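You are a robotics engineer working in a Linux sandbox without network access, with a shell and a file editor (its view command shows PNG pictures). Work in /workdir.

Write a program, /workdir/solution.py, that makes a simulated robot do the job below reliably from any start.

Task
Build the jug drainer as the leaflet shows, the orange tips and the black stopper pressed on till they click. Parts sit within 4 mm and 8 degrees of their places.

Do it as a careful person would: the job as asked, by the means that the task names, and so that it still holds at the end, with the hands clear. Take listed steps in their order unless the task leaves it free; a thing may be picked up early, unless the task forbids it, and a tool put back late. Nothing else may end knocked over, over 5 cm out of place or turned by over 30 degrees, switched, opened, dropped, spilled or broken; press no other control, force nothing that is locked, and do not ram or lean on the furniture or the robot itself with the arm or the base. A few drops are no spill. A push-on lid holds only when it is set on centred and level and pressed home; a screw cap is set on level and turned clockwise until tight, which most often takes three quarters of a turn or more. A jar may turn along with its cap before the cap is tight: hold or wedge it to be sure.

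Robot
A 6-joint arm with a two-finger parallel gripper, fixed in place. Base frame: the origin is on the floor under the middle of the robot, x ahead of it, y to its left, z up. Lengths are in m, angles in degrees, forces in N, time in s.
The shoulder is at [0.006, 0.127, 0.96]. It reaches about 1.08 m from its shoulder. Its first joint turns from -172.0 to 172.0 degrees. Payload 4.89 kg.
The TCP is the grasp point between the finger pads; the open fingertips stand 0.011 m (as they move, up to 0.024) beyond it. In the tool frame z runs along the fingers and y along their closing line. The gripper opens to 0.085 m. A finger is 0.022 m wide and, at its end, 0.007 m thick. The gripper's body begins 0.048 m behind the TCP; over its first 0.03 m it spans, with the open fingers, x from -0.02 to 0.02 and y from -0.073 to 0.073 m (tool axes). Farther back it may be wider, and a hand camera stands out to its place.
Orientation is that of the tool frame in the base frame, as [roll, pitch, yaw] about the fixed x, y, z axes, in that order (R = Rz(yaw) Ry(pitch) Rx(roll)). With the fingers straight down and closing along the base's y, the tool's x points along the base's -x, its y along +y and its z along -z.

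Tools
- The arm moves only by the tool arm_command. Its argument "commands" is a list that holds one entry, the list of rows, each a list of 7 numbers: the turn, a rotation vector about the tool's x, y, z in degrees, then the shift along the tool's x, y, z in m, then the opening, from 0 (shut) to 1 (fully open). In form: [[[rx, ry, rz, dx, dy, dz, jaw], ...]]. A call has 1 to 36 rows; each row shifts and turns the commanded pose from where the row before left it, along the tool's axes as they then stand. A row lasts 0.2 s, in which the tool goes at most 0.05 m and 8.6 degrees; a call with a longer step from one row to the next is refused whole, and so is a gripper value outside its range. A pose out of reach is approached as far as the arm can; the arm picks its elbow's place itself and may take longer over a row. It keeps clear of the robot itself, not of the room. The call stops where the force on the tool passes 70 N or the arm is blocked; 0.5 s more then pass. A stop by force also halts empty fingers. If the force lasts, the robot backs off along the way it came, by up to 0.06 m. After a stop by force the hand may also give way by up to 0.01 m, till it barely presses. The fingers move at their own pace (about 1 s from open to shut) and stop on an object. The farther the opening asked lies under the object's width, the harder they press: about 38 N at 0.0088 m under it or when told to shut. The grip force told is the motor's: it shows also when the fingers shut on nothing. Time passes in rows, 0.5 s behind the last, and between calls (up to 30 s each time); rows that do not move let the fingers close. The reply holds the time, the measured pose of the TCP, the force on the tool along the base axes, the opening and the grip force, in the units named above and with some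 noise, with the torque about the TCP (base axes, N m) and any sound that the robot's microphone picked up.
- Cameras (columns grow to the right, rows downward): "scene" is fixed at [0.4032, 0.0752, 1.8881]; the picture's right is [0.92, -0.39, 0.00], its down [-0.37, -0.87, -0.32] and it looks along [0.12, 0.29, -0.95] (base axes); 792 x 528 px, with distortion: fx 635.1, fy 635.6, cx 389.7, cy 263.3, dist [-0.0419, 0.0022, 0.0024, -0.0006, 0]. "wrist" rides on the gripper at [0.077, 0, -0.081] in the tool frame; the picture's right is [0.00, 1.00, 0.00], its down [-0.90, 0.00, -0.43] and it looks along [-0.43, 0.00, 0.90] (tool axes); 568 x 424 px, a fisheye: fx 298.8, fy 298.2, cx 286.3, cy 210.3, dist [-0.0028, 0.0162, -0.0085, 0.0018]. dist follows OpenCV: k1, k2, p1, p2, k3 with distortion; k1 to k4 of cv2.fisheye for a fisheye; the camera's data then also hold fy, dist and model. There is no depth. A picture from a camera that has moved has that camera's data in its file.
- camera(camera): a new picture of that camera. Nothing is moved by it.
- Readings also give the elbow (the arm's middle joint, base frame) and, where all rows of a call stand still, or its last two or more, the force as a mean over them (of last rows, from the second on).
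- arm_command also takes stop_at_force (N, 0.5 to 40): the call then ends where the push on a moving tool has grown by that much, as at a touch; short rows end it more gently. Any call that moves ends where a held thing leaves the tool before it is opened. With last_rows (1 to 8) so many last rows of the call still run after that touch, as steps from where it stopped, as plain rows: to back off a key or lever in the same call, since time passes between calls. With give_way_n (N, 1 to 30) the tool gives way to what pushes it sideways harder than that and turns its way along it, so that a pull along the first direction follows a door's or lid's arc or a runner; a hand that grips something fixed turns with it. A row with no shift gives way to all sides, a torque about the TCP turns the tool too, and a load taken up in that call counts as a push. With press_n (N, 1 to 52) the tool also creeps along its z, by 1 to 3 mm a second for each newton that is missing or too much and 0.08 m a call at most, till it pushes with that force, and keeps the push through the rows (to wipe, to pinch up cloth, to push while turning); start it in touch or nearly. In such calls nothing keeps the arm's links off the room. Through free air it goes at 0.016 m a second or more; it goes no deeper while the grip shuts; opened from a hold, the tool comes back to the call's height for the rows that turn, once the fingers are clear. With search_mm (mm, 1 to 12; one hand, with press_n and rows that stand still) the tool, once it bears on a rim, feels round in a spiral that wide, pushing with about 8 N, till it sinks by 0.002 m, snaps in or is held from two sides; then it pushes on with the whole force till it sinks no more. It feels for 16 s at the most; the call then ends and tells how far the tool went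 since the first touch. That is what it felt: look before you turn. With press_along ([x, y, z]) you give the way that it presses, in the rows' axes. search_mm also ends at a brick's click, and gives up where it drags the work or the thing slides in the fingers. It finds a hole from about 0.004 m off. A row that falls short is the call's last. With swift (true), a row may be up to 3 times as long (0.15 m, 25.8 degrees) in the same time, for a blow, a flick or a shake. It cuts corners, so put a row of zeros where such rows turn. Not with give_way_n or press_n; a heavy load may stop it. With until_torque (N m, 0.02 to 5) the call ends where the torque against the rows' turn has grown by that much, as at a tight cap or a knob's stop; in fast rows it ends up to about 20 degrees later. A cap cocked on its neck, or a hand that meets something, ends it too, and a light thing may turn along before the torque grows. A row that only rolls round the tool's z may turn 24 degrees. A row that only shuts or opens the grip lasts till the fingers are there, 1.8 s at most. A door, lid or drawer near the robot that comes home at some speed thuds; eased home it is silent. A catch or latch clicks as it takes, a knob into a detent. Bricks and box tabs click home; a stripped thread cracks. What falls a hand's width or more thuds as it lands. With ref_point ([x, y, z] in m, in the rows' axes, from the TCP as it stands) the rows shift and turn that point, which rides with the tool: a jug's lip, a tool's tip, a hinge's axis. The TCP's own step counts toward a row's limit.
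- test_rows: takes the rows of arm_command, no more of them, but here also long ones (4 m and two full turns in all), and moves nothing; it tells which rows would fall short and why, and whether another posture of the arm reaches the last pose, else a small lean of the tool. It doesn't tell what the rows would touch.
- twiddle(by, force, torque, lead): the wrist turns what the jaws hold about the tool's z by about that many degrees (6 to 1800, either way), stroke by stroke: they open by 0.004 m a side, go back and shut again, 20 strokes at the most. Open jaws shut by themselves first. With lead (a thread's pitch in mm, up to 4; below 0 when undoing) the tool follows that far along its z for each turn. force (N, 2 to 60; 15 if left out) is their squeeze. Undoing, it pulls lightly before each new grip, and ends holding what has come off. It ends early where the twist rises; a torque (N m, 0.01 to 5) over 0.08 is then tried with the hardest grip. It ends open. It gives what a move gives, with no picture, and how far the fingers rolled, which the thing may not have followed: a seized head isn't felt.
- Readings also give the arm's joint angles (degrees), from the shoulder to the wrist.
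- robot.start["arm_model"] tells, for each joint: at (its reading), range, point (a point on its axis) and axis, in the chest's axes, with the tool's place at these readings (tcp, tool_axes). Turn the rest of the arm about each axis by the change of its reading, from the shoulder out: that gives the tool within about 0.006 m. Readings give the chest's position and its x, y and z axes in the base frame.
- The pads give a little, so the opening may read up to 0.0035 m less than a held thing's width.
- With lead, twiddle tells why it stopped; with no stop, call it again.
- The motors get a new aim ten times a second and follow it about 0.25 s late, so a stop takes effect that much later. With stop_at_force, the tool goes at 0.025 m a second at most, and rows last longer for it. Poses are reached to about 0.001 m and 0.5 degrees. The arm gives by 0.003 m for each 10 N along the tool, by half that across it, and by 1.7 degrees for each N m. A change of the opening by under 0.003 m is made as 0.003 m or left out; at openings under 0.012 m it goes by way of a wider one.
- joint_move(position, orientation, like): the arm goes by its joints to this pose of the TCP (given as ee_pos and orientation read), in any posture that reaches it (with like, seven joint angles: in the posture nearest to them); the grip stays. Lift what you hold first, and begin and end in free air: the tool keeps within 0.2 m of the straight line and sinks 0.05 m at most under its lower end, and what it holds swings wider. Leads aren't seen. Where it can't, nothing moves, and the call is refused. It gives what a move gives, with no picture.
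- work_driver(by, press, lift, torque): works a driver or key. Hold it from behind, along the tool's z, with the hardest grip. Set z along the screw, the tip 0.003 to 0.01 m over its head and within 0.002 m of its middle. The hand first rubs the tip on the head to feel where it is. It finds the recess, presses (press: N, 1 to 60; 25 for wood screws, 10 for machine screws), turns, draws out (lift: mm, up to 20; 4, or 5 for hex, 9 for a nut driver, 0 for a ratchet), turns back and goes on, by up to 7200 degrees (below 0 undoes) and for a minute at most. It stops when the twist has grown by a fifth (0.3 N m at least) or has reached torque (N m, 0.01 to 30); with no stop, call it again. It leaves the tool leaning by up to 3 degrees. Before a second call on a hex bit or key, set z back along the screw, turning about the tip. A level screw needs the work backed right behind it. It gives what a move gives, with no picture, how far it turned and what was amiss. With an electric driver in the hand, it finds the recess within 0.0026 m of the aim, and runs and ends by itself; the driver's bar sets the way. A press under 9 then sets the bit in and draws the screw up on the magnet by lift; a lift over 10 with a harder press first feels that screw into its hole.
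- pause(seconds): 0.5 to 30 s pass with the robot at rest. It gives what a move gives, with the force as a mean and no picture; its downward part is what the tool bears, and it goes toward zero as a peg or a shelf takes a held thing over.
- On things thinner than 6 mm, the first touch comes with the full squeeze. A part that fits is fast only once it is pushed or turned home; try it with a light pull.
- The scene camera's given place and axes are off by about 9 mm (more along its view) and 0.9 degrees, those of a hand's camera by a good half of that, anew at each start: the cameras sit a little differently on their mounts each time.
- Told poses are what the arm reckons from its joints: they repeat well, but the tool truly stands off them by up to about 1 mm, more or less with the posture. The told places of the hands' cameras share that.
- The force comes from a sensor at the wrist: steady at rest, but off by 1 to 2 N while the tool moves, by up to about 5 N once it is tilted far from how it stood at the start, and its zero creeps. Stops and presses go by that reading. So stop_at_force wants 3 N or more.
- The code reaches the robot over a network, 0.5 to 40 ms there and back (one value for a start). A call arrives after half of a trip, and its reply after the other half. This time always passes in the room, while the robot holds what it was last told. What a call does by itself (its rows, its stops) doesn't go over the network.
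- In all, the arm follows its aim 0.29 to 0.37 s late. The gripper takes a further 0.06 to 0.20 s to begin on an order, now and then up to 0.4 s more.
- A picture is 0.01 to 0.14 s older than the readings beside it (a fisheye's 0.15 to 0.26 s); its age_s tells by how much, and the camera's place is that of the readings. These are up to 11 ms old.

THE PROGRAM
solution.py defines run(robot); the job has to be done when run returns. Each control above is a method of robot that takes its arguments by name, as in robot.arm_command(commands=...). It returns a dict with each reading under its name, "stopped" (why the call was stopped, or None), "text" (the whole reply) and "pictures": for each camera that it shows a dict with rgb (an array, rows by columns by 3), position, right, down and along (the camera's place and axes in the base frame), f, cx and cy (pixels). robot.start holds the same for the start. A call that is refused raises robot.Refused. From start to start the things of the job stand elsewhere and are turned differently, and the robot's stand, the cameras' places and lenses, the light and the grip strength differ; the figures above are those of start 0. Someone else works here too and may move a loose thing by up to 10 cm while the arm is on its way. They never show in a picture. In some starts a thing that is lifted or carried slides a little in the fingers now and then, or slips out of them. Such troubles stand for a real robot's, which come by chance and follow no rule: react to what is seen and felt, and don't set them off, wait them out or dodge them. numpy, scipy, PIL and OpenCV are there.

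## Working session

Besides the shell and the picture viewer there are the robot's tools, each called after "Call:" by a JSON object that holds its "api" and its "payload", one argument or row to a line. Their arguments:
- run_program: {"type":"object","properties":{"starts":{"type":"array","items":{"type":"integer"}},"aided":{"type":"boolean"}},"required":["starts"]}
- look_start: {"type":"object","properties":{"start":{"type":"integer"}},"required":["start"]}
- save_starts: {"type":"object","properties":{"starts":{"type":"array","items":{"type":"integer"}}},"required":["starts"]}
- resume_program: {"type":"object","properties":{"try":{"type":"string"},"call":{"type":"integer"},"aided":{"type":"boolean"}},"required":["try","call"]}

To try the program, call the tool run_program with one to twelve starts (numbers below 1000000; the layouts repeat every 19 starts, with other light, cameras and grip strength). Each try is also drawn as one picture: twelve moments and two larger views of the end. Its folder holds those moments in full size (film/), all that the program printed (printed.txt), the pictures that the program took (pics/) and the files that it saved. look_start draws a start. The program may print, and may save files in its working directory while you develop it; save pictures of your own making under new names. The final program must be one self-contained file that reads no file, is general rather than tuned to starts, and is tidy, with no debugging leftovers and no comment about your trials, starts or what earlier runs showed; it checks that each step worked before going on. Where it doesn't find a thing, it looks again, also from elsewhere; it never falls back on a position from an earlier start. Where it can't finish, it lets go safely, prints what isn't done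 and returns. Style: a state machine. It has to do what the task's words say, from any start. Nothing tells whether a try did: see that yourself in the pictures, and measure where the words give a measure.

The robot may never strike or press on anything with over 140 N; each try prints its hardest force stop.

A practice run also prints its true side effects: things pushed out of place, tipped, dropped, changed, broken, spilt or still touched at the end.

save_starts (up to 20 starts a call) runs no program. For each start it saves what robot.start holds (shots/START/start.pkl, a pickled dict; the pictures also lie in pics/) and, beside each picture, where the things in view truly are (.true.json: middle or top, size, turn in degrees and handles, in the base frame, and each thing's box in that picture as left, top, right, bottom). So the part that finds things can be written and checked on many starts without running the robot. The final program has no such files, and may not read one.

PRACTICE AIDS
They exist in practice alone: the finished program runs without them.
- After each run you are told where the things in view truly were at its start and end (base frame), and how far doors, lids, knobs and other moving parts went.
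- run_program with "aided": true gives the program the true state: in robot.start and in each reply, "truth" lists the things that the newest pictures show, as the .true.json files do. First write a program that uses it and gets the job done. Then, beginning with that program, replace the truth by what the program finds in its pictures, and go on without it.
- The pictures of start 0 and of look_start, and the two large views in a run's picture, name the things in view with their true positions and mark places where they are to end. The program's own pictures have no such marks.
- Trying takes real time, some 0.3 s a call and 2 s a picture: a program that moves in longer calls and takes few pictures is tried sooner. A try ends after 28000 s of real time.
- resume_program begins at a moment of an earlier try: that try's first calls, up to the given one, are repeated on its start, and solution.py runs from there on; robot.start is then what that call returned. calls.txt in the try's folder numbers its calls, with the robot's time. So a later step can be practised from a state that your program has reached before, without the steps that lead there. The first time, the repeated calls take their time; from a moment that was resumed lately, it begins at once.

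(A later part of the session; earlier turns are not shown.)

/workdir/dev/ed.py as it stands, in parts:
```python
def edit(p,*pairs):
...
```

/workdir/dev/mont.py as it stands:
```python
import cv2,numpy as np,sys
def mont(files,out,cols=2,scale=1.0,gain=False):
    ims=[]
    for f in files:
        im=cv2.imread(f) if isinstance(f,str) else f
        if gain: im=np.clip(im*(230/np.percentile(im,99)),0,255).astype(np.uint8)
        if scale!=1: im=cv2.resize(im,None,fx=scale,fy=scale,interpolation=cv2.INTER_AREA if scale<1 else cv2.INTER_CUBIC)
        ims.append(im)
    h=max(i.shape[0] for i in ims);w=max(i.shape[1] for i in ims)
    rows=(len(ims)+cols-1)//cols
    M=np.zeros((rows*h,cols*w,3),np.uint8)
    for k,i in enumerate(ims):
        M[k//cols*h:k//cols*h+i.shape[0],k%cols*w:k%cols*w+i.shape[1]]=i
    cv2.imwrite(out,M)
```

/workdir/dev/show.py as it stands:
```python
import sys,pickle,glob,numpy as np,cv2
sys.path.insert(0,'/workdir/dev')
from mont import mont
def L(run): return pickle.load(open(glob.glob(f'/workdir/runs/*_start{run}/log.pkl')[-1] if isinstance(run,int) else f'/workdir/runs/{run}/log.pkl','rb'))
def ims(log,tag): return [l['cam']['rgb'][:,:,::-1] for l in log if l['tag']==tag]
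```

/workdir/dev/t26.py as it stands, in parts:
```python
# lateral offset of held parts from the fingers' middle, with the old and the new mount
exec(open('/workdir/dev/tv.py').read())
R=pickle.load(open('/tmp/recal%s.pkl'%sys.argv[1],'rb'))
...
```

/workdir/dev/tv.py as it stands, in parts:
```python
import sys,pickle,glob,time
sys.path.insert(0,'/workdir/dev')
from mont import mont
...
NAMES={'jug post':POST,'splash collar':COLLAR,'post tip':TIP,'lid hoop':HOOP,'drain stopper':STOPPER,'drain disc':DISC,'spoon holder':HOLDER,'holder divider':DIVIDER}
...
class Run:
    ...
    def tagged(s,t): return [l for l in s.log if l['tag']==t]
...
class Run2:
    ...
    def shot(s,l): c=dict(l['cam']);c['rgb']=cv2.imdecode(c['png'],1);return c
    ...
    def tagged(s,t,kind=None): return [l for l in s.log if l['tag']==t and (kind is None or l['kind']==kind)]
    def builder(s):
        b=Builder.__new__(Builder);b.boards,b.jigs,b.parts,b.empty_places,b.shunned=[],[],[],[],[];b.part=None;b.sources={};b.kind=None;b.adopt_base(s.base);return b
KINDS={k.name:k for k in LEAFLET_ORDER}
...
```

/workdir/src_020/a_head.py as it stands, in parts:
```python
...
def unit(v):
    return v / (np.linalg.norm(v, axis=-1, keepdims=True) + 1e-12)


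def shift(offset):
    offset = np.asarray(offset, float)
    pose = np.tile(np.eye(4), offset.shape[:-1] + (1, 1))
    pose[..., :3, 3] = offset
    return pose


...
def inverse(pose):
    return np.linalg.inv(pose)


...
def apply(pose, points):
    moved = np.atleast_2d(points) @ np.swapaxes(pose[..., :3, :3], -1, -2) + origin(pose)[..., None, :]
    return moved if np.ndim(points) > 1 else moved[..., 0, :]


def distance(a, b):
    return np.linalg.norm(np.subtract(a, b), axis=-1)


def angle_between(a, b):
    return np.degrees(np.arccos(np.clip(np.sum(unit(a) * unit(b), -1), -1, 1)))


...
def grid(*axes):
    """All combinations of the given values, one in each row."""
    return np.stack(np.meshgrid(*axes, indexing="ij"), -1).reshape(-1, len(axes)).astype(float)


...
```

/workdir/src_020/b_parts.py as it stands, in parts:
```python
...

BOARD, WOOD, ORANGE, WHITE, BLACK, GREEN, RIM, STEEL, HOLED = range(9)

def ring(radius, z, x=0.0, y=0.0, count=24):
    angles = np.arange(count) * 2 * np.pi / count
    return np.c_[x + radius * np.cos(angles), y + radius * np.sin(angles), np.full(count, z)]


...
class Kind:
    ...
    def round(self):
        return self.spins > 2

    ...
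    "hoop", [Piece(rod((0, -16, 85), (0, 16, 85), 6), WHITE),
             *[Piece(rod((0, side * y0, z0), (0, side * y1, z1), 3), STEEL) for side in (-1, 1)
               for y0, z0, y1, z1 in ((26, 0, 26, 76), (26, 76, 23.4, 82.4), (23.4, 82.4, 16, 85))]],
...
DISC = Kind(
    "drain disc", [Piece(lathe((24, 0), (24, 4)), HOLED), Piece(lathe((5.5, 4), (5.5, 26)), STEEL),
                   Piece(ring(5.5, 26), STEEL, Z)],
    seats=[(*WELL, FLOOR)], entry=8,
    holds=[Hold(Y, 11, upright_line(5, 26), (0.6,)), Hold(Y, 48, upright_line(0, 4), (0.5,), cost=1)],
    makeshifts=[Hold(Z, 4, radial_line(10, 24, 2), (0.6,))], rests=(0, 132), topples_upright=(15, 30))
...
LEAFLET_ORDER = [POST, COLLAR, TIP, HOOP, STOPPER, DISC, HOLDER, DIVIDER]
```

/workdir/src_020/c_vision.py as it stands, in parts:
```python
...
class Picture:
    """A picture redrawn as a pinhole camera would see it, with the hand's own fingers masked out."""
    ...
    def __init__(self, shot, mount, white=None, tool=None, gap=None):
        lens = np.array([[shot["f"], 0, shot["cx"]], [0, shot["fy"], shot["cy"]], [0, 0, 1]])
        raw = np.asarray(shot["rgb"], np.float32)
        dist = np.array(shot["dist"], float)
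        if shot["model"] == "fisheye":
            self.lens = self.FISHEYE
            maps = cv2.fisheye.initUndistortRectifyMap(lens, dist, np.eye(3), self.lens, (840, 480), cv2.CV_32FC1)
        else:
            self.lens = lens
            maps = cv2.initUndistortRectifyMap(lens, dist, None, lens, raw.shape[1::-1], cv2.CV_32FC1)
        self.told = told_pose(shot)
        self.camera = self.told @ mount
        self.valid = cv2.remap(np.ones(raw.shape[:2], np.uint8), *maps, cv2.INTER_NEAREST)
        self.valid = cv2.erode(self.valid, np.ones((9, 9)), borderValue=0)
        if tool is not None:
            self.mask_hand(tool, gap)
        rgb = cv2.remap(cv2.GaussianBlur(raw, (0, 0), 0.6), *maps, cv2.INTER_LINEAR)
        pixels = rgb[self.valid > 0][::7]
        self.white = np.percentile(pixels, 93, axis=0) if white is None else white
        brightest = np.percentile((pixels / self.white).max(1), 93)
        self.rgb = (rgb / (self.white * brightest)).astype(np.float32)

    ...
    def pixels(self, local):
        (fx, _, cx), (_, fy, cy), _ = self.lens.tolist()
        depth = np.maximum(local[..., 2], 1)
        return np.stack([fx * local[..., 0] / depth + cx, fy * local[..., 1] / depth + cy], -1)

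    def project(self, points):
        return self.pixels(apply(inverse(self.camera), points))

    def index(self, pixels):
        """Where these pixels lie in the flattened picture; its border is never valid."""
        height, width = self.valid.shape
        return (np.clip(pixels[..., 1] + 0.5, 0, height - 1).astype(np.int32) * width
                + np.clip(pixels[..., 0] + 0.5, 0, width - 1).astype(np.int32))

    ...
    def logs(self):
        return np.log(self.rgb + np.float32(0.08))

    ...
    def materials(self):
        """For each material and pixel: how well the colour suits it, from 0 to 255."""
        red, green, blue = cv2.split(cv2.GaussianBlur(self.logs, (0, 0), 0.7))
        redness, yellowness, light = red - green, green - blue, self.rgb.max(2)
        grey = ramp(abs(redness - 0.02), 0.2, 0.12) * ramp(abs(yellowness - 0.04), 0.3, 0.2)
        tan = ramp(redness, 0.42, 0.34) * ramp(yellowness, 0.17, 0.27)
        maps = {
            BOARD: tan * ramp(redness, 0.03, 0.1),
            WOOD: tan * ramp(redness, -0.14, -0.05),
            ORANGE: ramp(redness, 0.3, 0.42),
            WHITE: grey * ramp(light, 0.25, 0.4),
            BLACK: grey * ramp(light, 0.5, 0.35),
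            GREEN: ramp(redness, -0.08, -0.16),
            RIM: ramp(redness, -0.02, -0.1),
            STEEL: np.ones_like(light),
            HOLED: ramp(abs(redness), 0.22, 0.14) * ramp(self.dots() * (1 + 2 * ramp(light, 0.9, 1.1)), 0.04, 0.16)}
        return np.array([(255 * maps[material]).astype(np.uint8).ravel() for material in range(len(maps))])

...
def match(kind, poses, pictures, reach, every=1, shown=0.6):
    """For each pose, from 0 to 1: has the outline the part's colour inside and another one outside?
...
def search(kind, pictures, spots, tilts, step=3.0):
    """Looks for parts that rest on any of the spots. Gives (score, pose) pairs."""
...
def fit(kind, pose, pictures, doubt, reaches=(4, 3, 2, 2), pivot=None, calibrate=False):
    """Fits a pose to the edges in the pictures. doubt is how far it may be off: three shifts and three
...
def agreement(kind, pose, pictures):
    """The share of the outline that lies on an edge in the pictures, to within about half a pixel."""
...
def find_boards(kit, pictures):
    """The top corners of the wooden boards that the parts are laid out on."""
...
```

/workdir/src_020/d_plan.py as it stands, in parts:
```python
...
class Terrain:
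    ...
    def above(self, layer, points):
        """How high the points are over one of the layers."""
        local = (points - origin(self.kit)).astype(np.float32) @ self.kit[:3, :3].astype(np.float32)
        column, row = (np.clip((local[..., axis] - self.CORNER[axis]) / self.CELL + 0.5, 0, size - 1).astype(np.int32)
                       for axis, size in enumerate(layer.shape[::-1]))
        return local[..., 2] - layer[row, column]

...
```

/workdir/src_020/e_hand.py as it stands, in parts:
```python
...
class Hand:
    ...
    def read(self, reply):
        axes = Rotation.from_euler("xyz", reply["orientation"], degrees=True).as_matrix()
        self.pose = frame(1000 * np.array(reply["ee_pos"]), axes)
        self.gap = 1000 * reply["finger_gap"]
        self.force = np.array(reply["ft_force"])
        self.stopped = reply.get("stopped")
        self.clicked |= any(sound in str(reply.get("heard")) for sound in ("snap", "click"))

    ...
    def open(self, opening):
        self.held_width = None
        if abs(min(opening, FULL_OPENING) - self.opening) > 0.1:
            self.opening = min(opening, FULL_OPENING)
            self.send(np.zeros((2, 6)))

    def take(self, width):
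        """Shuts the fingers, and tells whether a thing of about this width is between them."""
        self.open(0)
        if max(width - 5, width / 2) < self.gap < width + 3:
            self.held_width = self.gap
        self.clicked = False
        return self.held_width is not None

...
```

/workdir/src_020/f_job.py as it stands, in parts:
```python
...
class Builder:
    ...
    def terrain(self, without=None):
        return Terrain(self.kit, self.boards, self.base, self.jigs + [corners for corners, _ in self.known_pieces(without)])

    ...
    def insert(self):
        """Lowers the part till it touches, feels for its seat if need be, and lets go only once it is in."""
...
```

View /workdir/view/a.png

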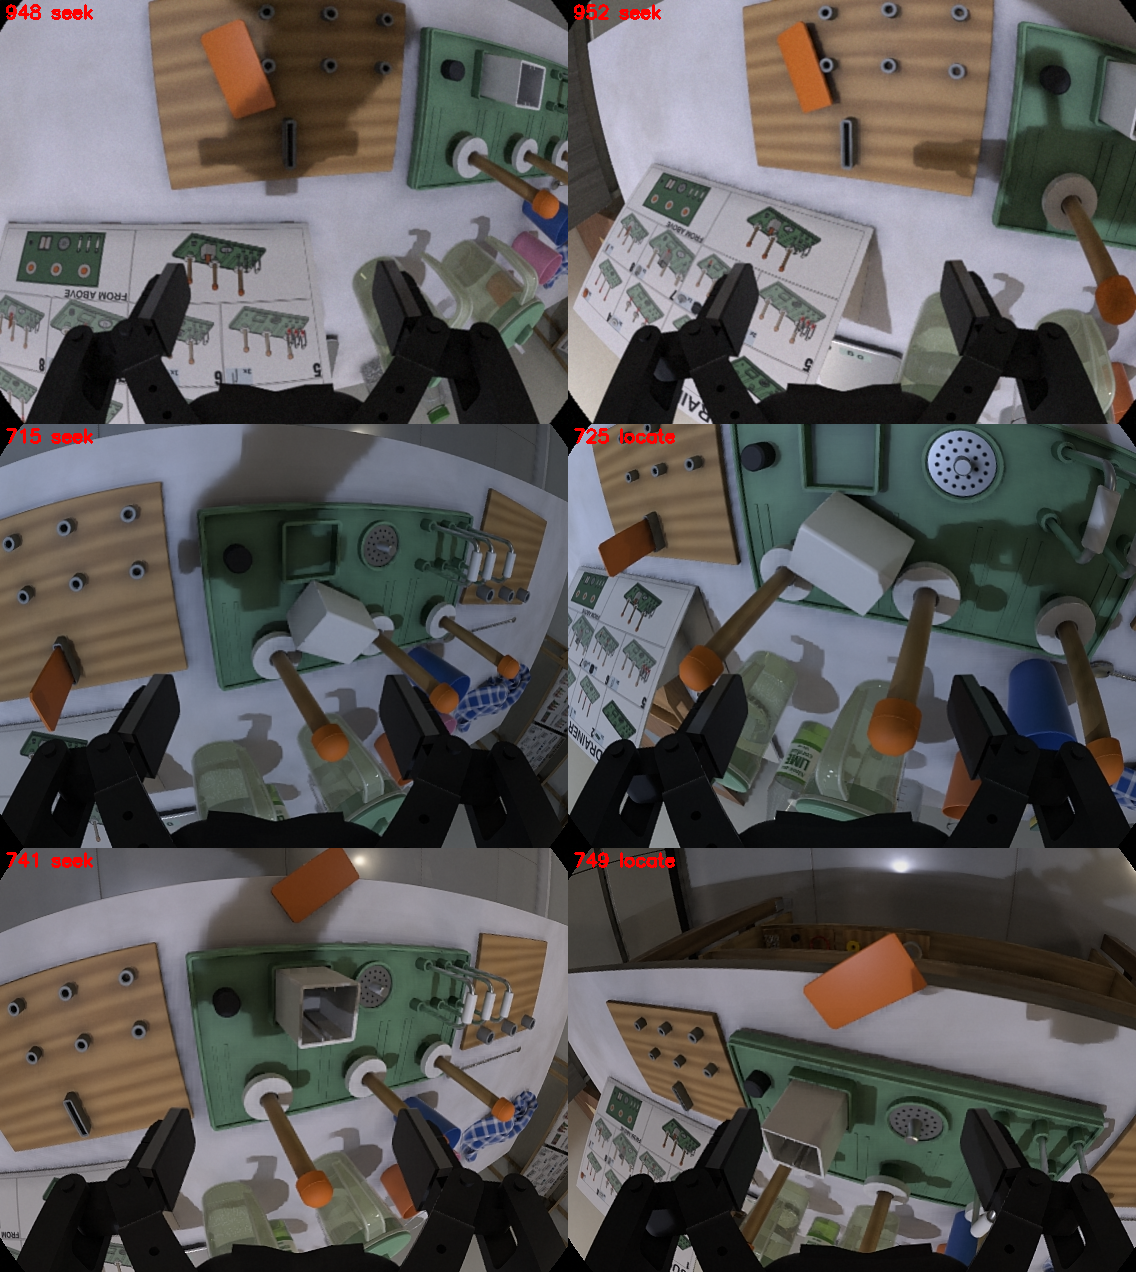

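```bash
cd /workdir && export OMP_NUM_THREADS=1 OPENBLAS_NUM_THREADS=1 && cat dev/ed.py && cat > /tmp/e.py <<'E'
import sys;sys.path.insert(0,'/workdir/dev')
from ed import edit
edit('/workdir/src/b_parts.py',
("BOARD, WOOD, ORANGE, WHITE, BLACK, GREEN, RIM, STEEL, HOLED = range(9)","BOARD, WOOD, ORANGE, WHITE, BLACK, GREEN, RIM, SHINY, STEEL, HOLED = range(10)"),
("(0, side * y1, z1), 3), STEEL)","(0, side * y1, z1), 3), SHINY)"))
edit('/workdir/src/c_vision.py',
("            STEEL: np.ones_like(light),\n","            SHINY: np.ones_like(light),\n            STEEL: grey,\n"),
("        self.white = np.percentile(pixels, 93, axis=0) if white is None else white\n",
 "        self.white = np.percentile(pixels[pixels.max(1) < 245], 93, axis=0) if white is None else white\n"))
E
python /tmp/e.py && cat >> dev/tv.py <<'E'

import os
ALL=[os.path.basename(os.path.dirname(f)) for f in sorted(glob.glob('/workdir/runs/0[1-9]*/log.pkl')) if f.split('/')[3][:3]>='014' and os.path.getsize(f)>3e6]
_RE={}
for _f in glob.glob('/workdir/dev/recal*.pkl'): _RE.update(pickle.load(open(_f,'rb')))
_init=Run2.__init__
def _i(s,name,re=True):
    _init(s,name)
    if re and name in _RE:
        s.base,s.mount=_RE[name]
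        s.white=np.mean([Picture(s.shot(l),s.mount,None,l['tool'],l['gap']).white for l in s.tagged('find_base')[-2:]],0)
Run2.__init__=_i
def true_of(ls,k): 
    o={}
    for l in ls:
        for t in l['truth'] or []:
            if NAMES.get(t['name']) is k: o[tuple(t['centre'])]=t
    return list(o.values())
E
cp /tmp/recal0.pkl /tmp/recal1.pkl dev/ && cat > dev/t27.py <<'E'
# first survey: scores of true and false sightings for each kind
exec(open('/workdir/dev/tv.py').read())
kinds=[KINDS[n.replace('_',' ')] for n in sys.argv[2:]] or LEAFLET_ORDER
for name in ALL[int(sys.argv[1])::2]:
    r=Run2(name);ls=r.tagged('survey')[:10];ps=r.first;b=r.builder();b.boards=find_boards(b.kit,ps);K=inverse(b.kit);o=''
    spots=b.terrain().spots(grid(np.arange(-660, 780, 3), np.arange(-210, 160, 3)))
    for k in kinds:
        s=sorted(search(k,ps,spots,[0]),key=lambda x:-x[0]);C=[np.array(t['centre'])*1000 for t in true_of(ls,k)]
        if not C: 
            C=[apply(s[0][1],k.middle)]
        tr=[max([sc for sc,T in s if distance(apply(T,k.middle),c)<12],default=0) for c in C]
        f=[(sc,T) for sc,T in s if min(distance(apply(T,k.middle),c) for c in C)>max(25,k.radius*.7)][:1]
        o+=' %s %.2f/%s'%(k.name[:3],min(tr),'%.2f'%f[0][0] if f else '-')+(str(apply(K@f[0][1],k.middle)[:2].round().astype(int)) if f and f[0][0]>min(tr)-.1 else '')
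    print(name[:3],name[9:].ljust(2),[int(round(distance(c[i],c[i+1]))) for c in b.boards for i in(0,1)],o,flush=True)
E
(python dev/t27.py 0 > /tmp/a.txt 2>&1 & python dev/t27.py 1 > /tmp/b.txt 2>&1; wait; sort /tmp/a.txt /tmp/b.txt)
```

```text
def edit(p,*pairs):
    p='/workdir/'+p;s=open(p).read()
    for a,b in pairs:
        if isinstance(a,tuple):
            i=s.index(a[0]);j=s.index(a[1],i);s=s[:i]+b+s[j:]
        else:
            assert a in s,a;s=s.replace(a,b)
    open(p,'w').write(s)
                ^^^
                ^^^
    for name in ALL[int(sys.argv[1])::2]:
    for name in ALL[int(sys.argv[1])::2]:
  File "/workdir/dev/t27.py", line 4, in <module>
  File "/workdir/dev/t27.py", line 4, in <module>
NameError: name 'ALL' is not defined. Did you mean: 'all'?
NameError: name 'ALL' is not defined. Did you mean: 'all'?
Traceback (most recent call last):
Traceback (most recent call last):Traceback (most recent call last):
  File "/tmp/e.py", line 3, in <module>
    edit('/workdir/src/b_parts.py',
    ~~~~^^^^^^^^^^^^^^^^^^^^^^^^^^^
  File "/workdir/dev/ed.py", line 2, in edit
    p='/workdir/'+p;s=open(p).read()
                      ~~~~^^^
FileNotFoundError: [Errno 2] No such file or directory: '/workdir//workdir/src/b_parts.py'
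```

```bash
cd /workdir && export OMP_NUM_THREADS=1 OPENBLAS_NUM_THREADS=1 && sed -i "s#'/workdir/src#'src#" /tmp/e.py && python /tmp/e.py && cat >> dev/tv.py <<'E'

import os
ALL=[os.path.basename(os.path.dirname(f)) for f in sorted(glob.glob('/workdir/runs/0[1-9]*/log.pkl')) if f.split('/')[3][:3]>='014' and os.path.getsize(f)>3e6]
_RE={}
for _f in glob.glob('/workdir/dev/recal*.pkl'): _RE.update(pickle.load(open(_f,'rb')))
_init=Run2.__init__
def _i(s,name,re=True):
    _init(s,name)
    if re and name in _RE:
        s.base,s.mount=_RE[name]
        s.white=np.mean([Picture(s.shot(l),s.mount,None,l['tool'],l['gap']).white for l in s.tagged('find_base')[-2:]],0)
Run2.__init__=_i
def true_of(ls,k): 
    o={}
    for l in ls:
        for t in l['truth'] or []:
            if NAMES.get(t['name']) is k: o[tuple(t['centre'])]=t
    return list(o.values())
E
cp /tmp/recal0.pkl /tmp/recal1.pkl dev/ ; ls dev/t27.py && (python dev/t27.py 0 > /tmp/a.txt 2>&1 & python dev/t27.py 1 > /tmp/b.txt 2>&1; wait; sort /tmp/a.txt /tmp/b.txt)
```

```text
dev/t27.py
014 1  [260, 194, 257, 197]  pos 0.64/0.59[-307  -90] col 0.97/0.66 ora 0.87/0.34 hoo 0.83/0.66 sto 0.97/0.60 dra 0.83/0.69 spo 0.78/0.62 div 0.62/0.33
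014 11 [195, 258, 259, 197]  pos 0.69/0.52 col 0.97/0.61 ora 0.87/0.35 hoo 0.79/0.62 sto 0.99/0.59 dra 0.54/0.61[-345  -10] spo 0.80/0.58 div 0.55/0.33
014 2  [255, 192, 197, 258]  pos 0.66/0.54 col 0.97/0.65 ora 0.86/0.36 hoo 0.81/0.64 sto 0.97/0.57 dra 0.75/0.68[-470  -44] spo 0.81/0.61 div 0.51/0.32
014 4  [258, 195, 258, 198]  pos 0.63/0.55[-312  -92] col 0.95/0.67 ora 0.87/0.39 hoo 0.82/0.65 sto 0.99/0.62 dra 0.66/0.72[-304   -3] spo 0.82/0.64 div 0.58/0.33
014 7  [192, 255, 197, 259]  pos 0.61/0.53[ 291 -111] col 0.97/0.59 ora 0.86/0.34 hoo 0.82/0.67 sto 0.99/0.58 dra 0.58/0.67[633 123] spo 0.81/0.74[ 159 -190] div 0.54/0.31
014 8  [258, 192, 258, 197]  pos 0.64/0.52 col 0.97/0.58 ora 0.86/0.30 hoo 0.81/0.67 sto 0.98/0.60 dra 0.62/0.70[-448  -14] spo 0.81/0.70 div 0.56/0.30
015 20 [258, 195, 257, 196]  pos 0.58/0.57[-384  -84] col 0.94/0.65 ora 0.87/0.36 hoo 0.88/0.74 sto 0.98/0.65 dra 0.91/0.68 spo 0.79/0.61 div 0.60/0.33
015 21 [257, 196, 197, 259]  pos 0.69/0.58 col 0.96/0.70 ora 0.88/0.35 hoo 0.85/0.63 sto 0.98/0.59 dra 0.84/0.71 spo 0.83/0.67 div 0.55/0.34
015 23 [259, 193, 259, 197]  pos 0.58/0.52[343 -92] col 0.97/0.69 ora 0.89/0.36 hoo 0.84/0.68 sto 0.99/0.63 dra 0.71/0.66[-302   -4] spo 0.81/0.62 div 0.64/0.36
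015 24 [258, 194, 196, 258]  pos 0.62/0.50 col 0.97/0.76 ora 0.87/0.35 hoo 0.81/0.63 sto 0.95/0.55 dra 0.83/0.60 spo 0.79/0.76[ 569 -182] div 0.57/0.30
015 25 [258, 195, 258, 197]  pos 0.65/0.59[-301  -96] col 0.97/0.74 ora 0.88/0.32 hoo 0.83/0.69 sto 0.98/0.60 dra 0.93/0.67 spo 0.82/0.76[ 565 -190] div 0.61/0.33
015 26 [255, 192, 197, 258]  pos 0.64/0.53 col 0.97/0.57 ora 0.87/0.33 hoo 0.82/0.64 sto 0.98/0.57 dra 0.55/0.62[-262   -9] spo 0.80/0.52 div 0.58/0.32
015 27 [258, 192, 259, 199]  pos 0.71/0.54 col 0.97/0.59 ora 0.89/0.35 hoo 0.84/0.69 sto 0.99/0.58 dra 0.66/0.71[-277  -39] spo 0.79/0.66 div 0.61/0.33
016 28 [195, 258, 258, 196]  pos 0.71/0.58 col 0.97/0.66 ora 0.87/0.36 hoo 0.82/0.67 sto 0.98/0.67 dra 0.73/0.64[643 120] spo 0.83/0.55 div 0.67/0.31
016 30 [195, 259, 260, 197]  pos 0.68/0.55 col 0.97/0.58 ora 0.88/0.33 hoo 0.79/0.66 sto 0.99/0.54 dra 0.58/0.58[-345   -8] spo 0.81/0.60 div 0.60/0.34
016 35 [255, 192, 197, 259]  pos 0.67/0.52 col 0.97/0.59 ora 0.88/0.34 hoo 0.82/0.65 sto 0.97/0.56 dra 0.62/0.60[455 137] spo 0.80/0.69 div 0.62/0.32
016 38 [260, 195, 198, 259]  pos 0.69/0.57 col 0.97/0.67 ora 0.89/0.35 hoo 0.80/0.64 sto 0.95/0.58 dra 0.76/0.65 spo 0.81/0.76[ 565 -172] div 0.58/0.34
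017 40 [258, 192, 196, 259]  pos 0.65/0.56[339 -65] col 0.97/0.68 ora 0.86/0.32 hoo 0.84/0.59 sto 0.98/0.57 dra 0.80/0.72[-299  -33] spo 0.80/0.62 div 0.55/0.31
017 41 [258, 194, 259, 198]  pos 0.59/0.52[337 -60] col 0.96/0.57 ora 0.86/0.37 hoo 0.84/0.63 sto 0.99/0.57 dra 0.69/0.68[-293   13] spo 0.78/0.56 div 0.56/0.34
017 42 [259, 194, 258, 198]  pos 0.63/0.53[341 -80] col 0.97/0.69 ora 0.88/0.34 hoo 0.84/0.67 sto 0.99/0.65 dra 0.70/0.65[662 127] spo 0.78/0.64 div 0.62/0.35
017 43 [260, 196, 198, 259]  pos 0.69/0.55 col 0.97/0.74 ora 0.89/0.31 hoo 0.84/0.71 sto 0.92/0.57 dra 0.90/0.65 spo 0.82/0.75[ 565 -179] div 0.63/0.36
017 44 [255, 192, 195, 258]  pos 0.65/0.59[-379  -97] col 0.97/0.72 ora 0.86/0.35 hoo 0.83/0.72 sto 0.97/0.57 dra 0.92/0.64 spo 0.79/0.71[ 556 -191] div 0.58/0.33
017 45 [255, 192, 196, 258]  pos 0.67/0.54 col 0.97/0.55 ora 0.87/0.34 hoo 0.81/0.65 sto 0.98/0.56 dra 0.52/0.70[-261   -9] spo 0.82/0.67 div 0.54/0.34
017 46 [258, 192, 259, 197]  pos 0.62/0.53[-393  -99] col 0.97/0.65 ora 0.87/0.31 hoo 0.83/0.70 sto 0.99/0.57 dra 0.63/0.71[-277  -40] spo 0.80/0.72[ 162 -188] div 0.56/0.30
020 47 [194, 259, 258, 197]  pos 0.68/0.53 col 0.97/0.61 ora 0.88/0.34 hoo 0.78/0.69[247  20] sto 0.98/0.65 dra 0.70/0.65[-444  -33] spo 0.82/0.65 div 0.62/0.37
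020 48 [256, 193, 196, 257]  pos 0.55/0.44 col 0.96/0.71 ora 0.84/0.29 hoo 0.79/0.67 sto 0.91/0.52 dra 0.58/0.71[-425   -3] spo 0.80/0.65 div 0.42/0.30
020 49 [195, 258, 258, 196]  pos 0.64/0.52 col 0.96/0.64 ora 0.86/0.28 hoo 0.80/0.68 sto 0.99/0.58 dra 0.59/0.71[-432  -21] spo 0.84/0.57 div 0.55/0.30
020 50 [258, 195, 258, 197]  pos 0.60/0.54[-374 -100] col 0.96/0.68 ora 0.87/0.31 hoo 0.85/0.67 sto 0.96/0.59 dra 0.74/0.70[-266  -14] spo 0.80/0.61 div 0.55/0.32
020 51 [255, 192, 259, 198]  pos 0.66/0.53 col 0.97/0.68 ora 0.87/0.37 hoo 0.84/0.74 sto 0.99/0.63 dra 0.87/0.64 spo 0.83/0.54 div 0.62/0.31
020 52 [196, 260, 197, 260]  pos 0.69/0.59 col 0.97/0.61 ora 0.88/0.35 hoo 0.86/0.71 sto 0.99/0.55 dra 0.73/0.62 spo 0.83/0.64 div 0.58/0.35
020 53 [259, 194, 259, 198]  pos 0.63/0.59[-302  -57] col 0.96/0.72 ora 0.86/0.32 hoo 0.82/0.65 sto 0.99/0.58 dra 0.83/0.65 spo 0.81/0.53 div 0.58/0.31
```

```bash
cd /workdir && export OMP_NUM_THREADS=1 OPENBLAS_NUM_THREADS=1 && cat > dev/t28.py <<'E'
# collect first-survey candidates with features
exec(open('/workdir/dev/tv.py').read())
out=[]
for name in ALL[int(sys.argv[1])::2]:
    r=Run2(name);ls=r.tagged('survey')[:10];ps=r.first;b=r.builder();b.boards=find_boards(b.kit,ps);K=inverse(b.kit);te=b.terrain()
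    spots=te.spots(grid(np.arange(-660, 780, 3), np.arange(-210, 160, 3)))
    for k in LEAFLET_ORDER:
        s=sorted(search(k,ps,spots,[0]),key=lambda x:-x[0])[:24];C=[np.array(t['centre'])*1000 for t in true_of(ls,k)] or [apply(s[0][1],k.middle)]
        for sc,T in s:
            m=apply(T,k.middle);d=[distance(m,c) for c in C]
            views=np.argsort([-unit(apply(inverse(p.camera),m))[2] for p in ps]);near=[ps[i] for i in views[:5]]
            sway=np.degrees(2/k.radius);F=fit(k,T,near[:3],[2,2,2,sway,sway,sway])
            out.append(dict(run=name,kind=k.name,sc=sc,T=T,F=F,d=min(d),which=int(np.argmin(d)),n=len(C),at=apply(K@F,k.middle),tilt=angle_between(F[:3,2],Z),lift=te.above(te.ground,apply(F,k.corners)).min(),
               ag=[agreement(k,F,[p]) for p in near],ma=[match(k,F[None],[p],1.5,shown=.3)[0] for p in near],m3=match(k,F[None],near[:3],1.5)[0],m5=match(k,F[None],near,1.5)[0],a3=agreement(k,F,near[:3]),a5=agreement(k,F,near)))
        for c in C: ps_=ps
        for corners,mat in [(apply(T,p.corners),p.material) for sc,T in s for p in k.pieces if p.facing is None and min(distance(apply(T,k.middle),c) for c in C)<5][:0]: pass
pickle.dump(out,open('/tmp/cand%s.pkl'%sys.argv[1],'wb'))
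E
(python dev/t28.py 0 > /tmp/a.txt 2>&1 & python dev/t28.py 1 > /tmp/b.txt 2>&1; wait; sort /tmp/a.txt /tmp/b.txt)
```

```text
(no output)
```

```bash
cd /workdir && export OMP_NUM_THREADS=1 OPENBLAS_NUM_THREADS=1 && cat > dev/t29.py <<'E'
import pickle,numpy as np
np.set_printoptions(precision=2,suppress=True,linewidth=200)
D=pickle.load(open('/tmp/cand0.pkl','rb'))+pickle.load(open('/tmp/cand1.pkl','rb'))
runs=sorted({d['run'] for d in D});kinds=list(dict.fromkeys(d['kind'] for d in D))
F={'sc':lambda d:d['sc'],'m3':lambda d:d['m3'],'m5':lambda d:d['m5'],'a3':lambda d:d['a3'],'a5':lambda d:d['a5'],'l3':lambda d:(d['a3']+d['m3'])/2,'l5':lambda d:(d['a5']+d['m5'])/2,
 'l5p':lambda d:(d['a5']+d['m5'])/2-max(d['tilt']-5,0)/150-max(abs(d['lift'])-3,0)/60}
for k in kinds:
    print(k)
    for n,f in F.items():
        tr=[];fa=[]
        for r in runs:
            c=[d for d in D if d['run']==r and d['kind']==k]
            others=[d['at'] for d in D if d['run']==r and d['kind']!=k and d['d']<5]
            tr.append(min(max([f(d) for d in c if d['d']<12 and d['which']==i],default=0) for i in range(c[0]['n'])))
            fa.append(max([f(d) for d in c if d['d']>35 and min(np.linalg.norm(d['at']-o) for o in others)>12],default=0))
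        tr,fa=np.array(tr),np.array(fa);print('   %-4s true min %.2f med %.2f  false max %.2f med %.2f  margin min %.2f'%(n,tr.min(),np.median(tr),fa.max(),np.median(fa),(tr-fa).min()))
    t=[d for d in D if d['kind']==k and d['d']<4];print('   true tilt',np.percentile([d['tilt'] for d in t],[50,90,100]),'lift',np.percentile([d['lift'] for d in t],[0,10,50,90,100]),'x',np.percentile([d['at'][0] for d in t],[0,100]),'y',np.percentile([d['at'][1] for d in t],[0,100]))
E
python dev/t29.py
```

```text
post
   sc   true min 0.55 med 0.65  false max 0.61 med 0.54  margin min 0.00
   m3   true min 0.34 med 0.49  false max 0.51 med 0.44  margin min -0.07
   m5   true min 0.30 med 0.44  false max 0.45 med 0.37  margin min -0.06
   a3   true min 0.49 med 0.56  false max 0.41 med 0.28  margin min 0.11
   a5   true min 0.36 med 0.46  false max 0.36 med 0.23  margin min 0.01
   l3   true min 0.42 med 0.53  false max 0.46 med 0.33  margin min 0.02
   l5   true min 0.33 med 0.47  false max 0.39 med 0.29  margin min 0.02
   l5p  true min 0.31 med 0.44  false max 0.37 med 0.26  margin min -0.04
   true tilt [0.27 1.79 2.28] lift [-7.41 -3.35 -1.6  -0.96  0.39] x [-475.65 -259.73] y [ 26.81 116.45]
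collar
   sc   true min 0.94 med 0.97  false max 0.76 med 0.65  margin min 0.21
   m3   true min 0.86 med 0.90  false max 0.69 med 0.55  margin min 0.23
   m5   true min 0.77 med 0.85  false max 0.60 med 0.51  margin min 0.24
   a3   true min 0.52 med 0.60  false max 0.68 med 0.42  margin min -0.10
   a5   true min 0.42 med 0.53  false max 0.61 med 0.35  margin min -0.06
   l3   true min 0.70 med 0.75  false max 0.67 med 0.48  margin min 0.07
   l5   true min 0.60 med 0.70  false max 0.60 med 0.43  margin min 0.12
   l5p  true min 0.54 med 0.68  false max 0.33 med 0.24  margin min 0.27
   true tilt [ 2.89 13.05 16.62] lift [-7.54 -3.3  -1.56 -0.76 -0.22] x [-474.39 -254.56] y [-44.72  59.81]
orange tip
   sc   true min 0.00 med 0.87  false max 0.00 med 0.00  margin min 0.00
   m3   true min 0.00 med 0.80  false max 0.00 med 0.00  margin min 0.00
   m5   true min 0.00 med 0.80  false max 0.00 med 0.00  margin min 0.00
   a3   true min 0.00 med 0.68  false max 0.00 med 0.00  margin min 0.00
   a5   true min 0.00 med 0.62  false max 0.00 med 0.00  margin min 0.00
   l3   true min 0.00 med 0.75  false max 0.00 med 0.00  margin min 0.00
   l5   true min 0.00 med 0.71  false max 0.00 med 0.00  margin min 0.00
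   l5p  true min 0.00 med 0.71  false max 0.00 med 0.00  margin min 0.00
   true tilt [2.06 3.75 7.3 ] lift [-3.49 -2.55 -1.87 -1.17 -0.39] x [-482.31 -250.41] y [-118.54  -14.64]
hoop
   sc   true min 0.78 med 0.82  false max 0.74 med 0.66  margin min 0.10
   m3   true min 0.68 med 0.77  false max 0.62 med 0.56  margin min 0.11
   m5   true min 0.63 med 0.74  false max 0.58 med 0.49  margin min 0.05
   a3   true min 0.46 med 0.54  false max 0.39 med 0.36  margin min 0.12
   a5   true min 0.36 med 0.49  false max 0.35 med 0.29  margin min 0.09
   l3   true min 0.57 med 0.66  false max 0.50 med 0.45  margin min 0.13
   l5   true min 0.49 med 0.62  false max 0.47 med 0.39  margin min 0.08
   l5p  true min 0.49 med 0.62  false max 0.44 med 0.36  margin min 0.08
   true tilt [1.04 2.88 8.98] lift [-4.08 -1.51 -0.68  0.13  1.07] x [227.99 365.22] y [-98.11 -36.97]
stopper
   sc   true min 0.91 med 0.98  false max 0.67 med 0.58  margin min 0.30
   m3   true min 0.73 med 0.96  false max 0.58 med 0.49  margin min 0.26
   m5   true min 0.65 med 0.88  false max 0.59 med 0.49  margin min 0.06
   a3   true min 0.51 med 0.84  false max 0.49 med 0.42  margin min 0.08
   a5   true min 0.55 med 0.74  false max 0.50 med 0.40  margin min 0.12
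   l3   true min 0.69 med 0.88  false max 0.53 med 0.45  margin min 0.23
   l5   true min 0.66 med 0.79  false max 0.53 med 0.45  margin min 0.15
   l5p  true min 0.66 med 0.77  false max 0.53 med 0.43  margin min 0.17
   true tilt [ 4.06 25.72 63.36] lift [-9.99 -3.09 -1.22 -0.27  1.04] x [395.54 560.26] y [-156.48   58.01]
drain disc
   sc   true min 0.52 med 0.71  false max 0.71 med 0.62  margin min -0.10
   m3   true min 0.30 med 0.63  false max 0.64 med 0.54  margin min -0.22
   m5   true min 0.32 med 0.64  false max 0.60 med 0.47  margin min -0.15
   a3   true min 0.29 med 0.59  false max 0.53 med 0.41  margin min -0.12
   a5   true min 0.23 med 0.54  false max 0.49 med 0.35  margin min -0.09
   l3   true min 0.29 med 0.60  false max 0.59 med 0.46  margin min -0.17
   l5   true min 0.27 med 0.59  false max 0.54 med 0.41  margin min -0.12
   l5p  true min -0.05 med 0.54  false max 0.36 med 0.31  margin min -0.35
   true tilt [ 5.75 22.08 30.54] lift [-12.56  -3.19  -0.02   0.92   1.5 ] x [403.28 577.44] y [-161.53   41.68]
spoon holder
   sc   true min 0.78 med 0.81  false max 0.76 med 0.64  margin min 0.03
   m3   true min 0.69 med 0.71  false max 0.64 med 0.51  margin min 0.09
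   m5   true min 0.66 med 0.71  false max 0.64 med 0.50  margin min 0.05
   a3   true min 0.45 med 0.58  false max 0.50 med 0.36  margin min 0.04
   a5   true min 0.43 med 0.54  false max 0.49 med 0.31  margin min -0.00
   l3   true min 0.57 med 0.64  false max 0.54 med 0.41  margin min 0.09
   l5   true min 0.54 med 0.62  false max 0.55 med 0.38  margin min 0.04
   l5p  true min 0.54 med 0.62  false max 0.46 med 0.33  margin min 0.09
   true tilt [ 0.37  1.53 10.18] lift [-7.74 -4.08 -0.46  0.22  0.57] x [240.86 277.67] y [ 8.46 64.07]
divider
   sc   true min 0.42 med 0.58  false max 0.37 med 0.33  margin min 0.12
   m3   true min 0.35 med 0.47  false max 0.30 med 0.26  margin min 0.12
   m5   true min 0.30 med 0.43  false max 0.30 med 0.26  margin min 0.09
   a3   true min 0.48 med 0.57  false max 0.28 med 0.17  margin min 0.23
   a5   true min 0.37 med 0.48  false max 0.18 med 0.15  margin min 0.20
   l3   true min 0.36 med 0.52  false max 0.27 med 0.21  margin min 0.18
   l5   true min 0.32 med 0.46  false max 0.22 med 0.19  margin min 0.16
   l5p  true min 0.29 med 0.45  false max 0.22 med 0.18  margin min 0.13
   true tilt [2.86 3.51 3.77] lift [-8.07 -5.11 -2.73 -1.05  2.73] x [331.54 367.39] y [14.02 67.27]
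```

```bash
cd /workdir && export OMP_NUM_THREADS=1 OPENBLAS_NUM_THREADS=1 && cat > dev/t.py <<'E'
exec(open('/workdir/dev/tv.py').read())
D=[d for f in(0,1) for d in pickle.load(open('/tmp/cand%d.pkl'%f,'rb')) if d['kind']=='drain disc']
def sig(pose,ps,rad=18.3):
    out=[]
    poses=pose@shift(grid(np.arange(-4,5),np.arange(-4,5),[0]))
    for p in ps:
        light=p.logs.mean(2).take(p.index(p.project(apply(poses,ring(rad,4,count=96)))))
        pw=abs(np.fft.rfft(light))**2/96**2
        out.append((pw[:,16]/(pw[:,6:].sum(1)+1e-4)).max())
    return np.array(out)
for name in ALL[int(sys.argv[1])::2]:
    r=Run2(name);ps=r.first;c=[d for d in D if d['run']==name];o=[]
    for d in c:
        m=apply(d['T'],DISC.middle);near=[ps[i] for i in np.argsort([-unit(apply(inverse(p.camera),m))[2] for p in ps])[:3]]
        d['s']=sig(d['T'],near);d['near']=near
    t=max([d for d in c if d['d']<12],key=lambda d:d['s'].mean());f=max([d for d in c if d['d']>35],key=lambda d:d['s'].mean())
    print(name[:3],name[9:].ljust(2),'true',t['s'],'sc %.2f'%t['sc'],'false',f['s'],'sc %.2f'%f['sc'],f['at'].round(),'rad',np.array([sig(t['F'],t['near'],x).mean() for x in(16,17,18,19,20)]),flush=True)
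E
(python dev/t.py 0 > /tmp/a.txt 2>&1 & python dev/t.py 1 > /tmp/b.txt 2>&1; wait; sort /tmp/a.txt /tmp/b.txt)
```

```text
014 1  true [0.69 0.85 0.29] sc 0.80 false [0.05 0.09 0.09] sc 0.62 [252.  52.  28.] rad [0.49 0.6  0.65 0.59 0.44]
014 11 true [0.71 0.58 0.36] sc 0.54 false [0.05 0.12 0.05] sc 0.54 [248.  60.  26.] rad [0.39 0.55 0.62 0.55 0.44]
014 2  true [0.52 0.62 0.13] sc 0.75 false [0.1  0.09 0.08] sc 0.51 [668. 162.  12.] rad [0.42 0.52 0.58 0.55 0.43]
014 4  true [0.43 0.77 0.75] sc 0.62 false [0.09 0.11 0.07] sc 0.58 [426. 148.   8.] rad [0.49 0.67 0.66 0.56 0.34]
014 7  true [0.83 0.84 0.67] sc 0.55 false [0.13 0.14 0.15] sc 0.67 [633. 122.  17.] rad [0.58 0.71 0.7  0.62 0.45]
014 8  true [0.8  0.76 0.67] sc 0.61 false [0.09 0.06 0.05] sc 0.55 [388. 154.  17.] rad [0.58 0.71 0.74 0.65 0.47]
015 20 true [0.8  0.44 0.79] sc 0.86 false [0.1  0.12 0.04] sc 0.54 [414. 142.  18.] rad [0.54 0.67 0.7  0.61 0.38]
015 21 true [0.79 0.77 0.38] sc 0.80 false [0.06 0.06 0.12] sc 0.71 [633. 156.  24.] rad [0.46 0.6  0.67 0.54 0.38]
015 23 true [0.66 0.79 0.83] sc 0.68 false [0.11 0.08 0.11] sc 0.63 [279.  58.  19.] rad [0.67 0.79 0.78 0.7  0.42]
015 24 true [0.68 0.77 0.81] sc 0.73 false [0.04 0.05 0.04] sc 0.55 [285.  87.  36.] rad [0.61 0.79 0.8  0.68 0.47]
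015 25 true [0.64 0.78 0.8 ] sc 0.93 false [0.13 0.1  0.08] sc 0.58 [464. 152.  16.] rad [0.55 0.73 0.75 0.63 0.41]
015 26 true [0.77 0.77 0.61] sc 0.54 false [0.11 0.08 0.04] sc 0.60 [377. 157.  28.] rad [0.55 0.71 0.77 0.72 0.62]
015 27 true [0.77 0.73 0.74] sc 0.63 false [0.07 0.09 0.11] sc 0.61 [250.  55.  24.] rad [0.62 0.76 0.77 0.67 0.47]
016 28 true [0.8  0.72 0.54] sc 0.73 false [0.07 0.12 0.04] sc 0.51 [449. 151.  17.] rad [0.45 0.62 0.67 0.6  0.46]
016 30 true [0.67 0.56 0.37] sc 0.51 false [0.07 0.05 0.08] sc 0.54 [271.  92.  26.] rad [0.35 0.51 0.51 0.46 0.34]
016 35 true [0.92 0.81 0.67] sc 0.62 false [0.12 0.14 0.06] sc 0.56 [450. 148.  19.] rad [0.6  0.76 0.82 0.73 0.51]
016 38 true [0.79 0.86 0.58] sc 0.71 false [0.13 0.17 0.17] sc 0.59 [577. 143.  19.] rad [0.59 0.75 0.76 0.66 0.4 ]
017 40 true [0.81 0.71 0.23] sc 0.79 false [0.08 0.08 0.11] sc 0.60 [254.  64.  29.] rad [0.43 0.53 0.62 0.51 0.39]
017 41 true [0.8  0.89 0.53] sc 0.56 false [0.09 0.08 0.11] sc 0.59 [620. 113.  18.] rad [0.59 0.74 0.79 0.71 0.46]
017 42 true [0.77 0.58 0.79] sc 0.66 false [0.1  0.1  0.06] sc 0.56 [426. 140.  19.] rad [0.54 0.7  0.71 0.6  0.38]
017 43 true [0.61 0.85 0.78] sc 0.90 false [0.14 0.07 0.14] sc 0.65 [618. 136.  20.] rad [0.61 0.76 0.78 0.62 0.38]
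017 44 true [0.72 0.75 0.86] sc 0.92 false [0.04 0.04 0.06] sc 0.57 [-372.   17.   17.] rad [0.6  0.74 0.75 0.61 0.36]
017 45 true [0.66 0.52 0.34] sc 0.52 false [0.06 0.12 0.06] sc 0.53 [408. 133.  10.] rad [0.56 0.7  0.7  0.58 0.36]
017 46 true [0.77 0.78 0.77] sc 0.58 false [0.08 0.07 0.05] sc 0.58 [388. 150.  20.] rad [0.61 0.76 0.76 0.67 0.47]
020 47 true [0.74 0.76 0.5 ] sc 0.70 false [0.15 0.1  0.1 ] sc 0.51 [579. 124.  12.] rad [0.45 0.65 0.72 0.65 0.5 ]
020 48 true [0.02 0.26 0.05] sc 0.58 false [0.15 0.06 0.05] sc 0.56 [661. 129.  11.] rad [0.05 0.08 0.12 0.13 0.14]
020 49 true [0.74 0.71 0.36] sc 0.59 false [0.05 0.04 0.06] sc 0.55 [254.  93.  45.] rad [0.49 0.58 0.64 0.6  0.45]
020 50 true [0.72 0.66 0.44] sc 0.63 false [0.1  0.05 0.06] sc 0.58 [247.  56.  15.] rad [0.37 0.56 0.58 0.54 0.44]
020 51 true [0.83 0.82 0.63] sc 0.87 false [0.11 0.1  0.1 ] sc 0.64 [609. 120.  17.] rad [0.69 0.82 0.83 0.61 0.41]
020 52 true [0.78 0.72 0.77] sc 0.72 false [0.13 0.08 0.13] sc 0.57 [260.  61.  36.] rad [0.62 0.79 0.79 0.64 0.41]
020 53 true [0.77 0.87 0.68] sc 0.82 false [0.06 0.06 0.04] sc 0.59 [-459.   61.   16.] rad [0.6  0.75 0.77 0.7  0.48]
```

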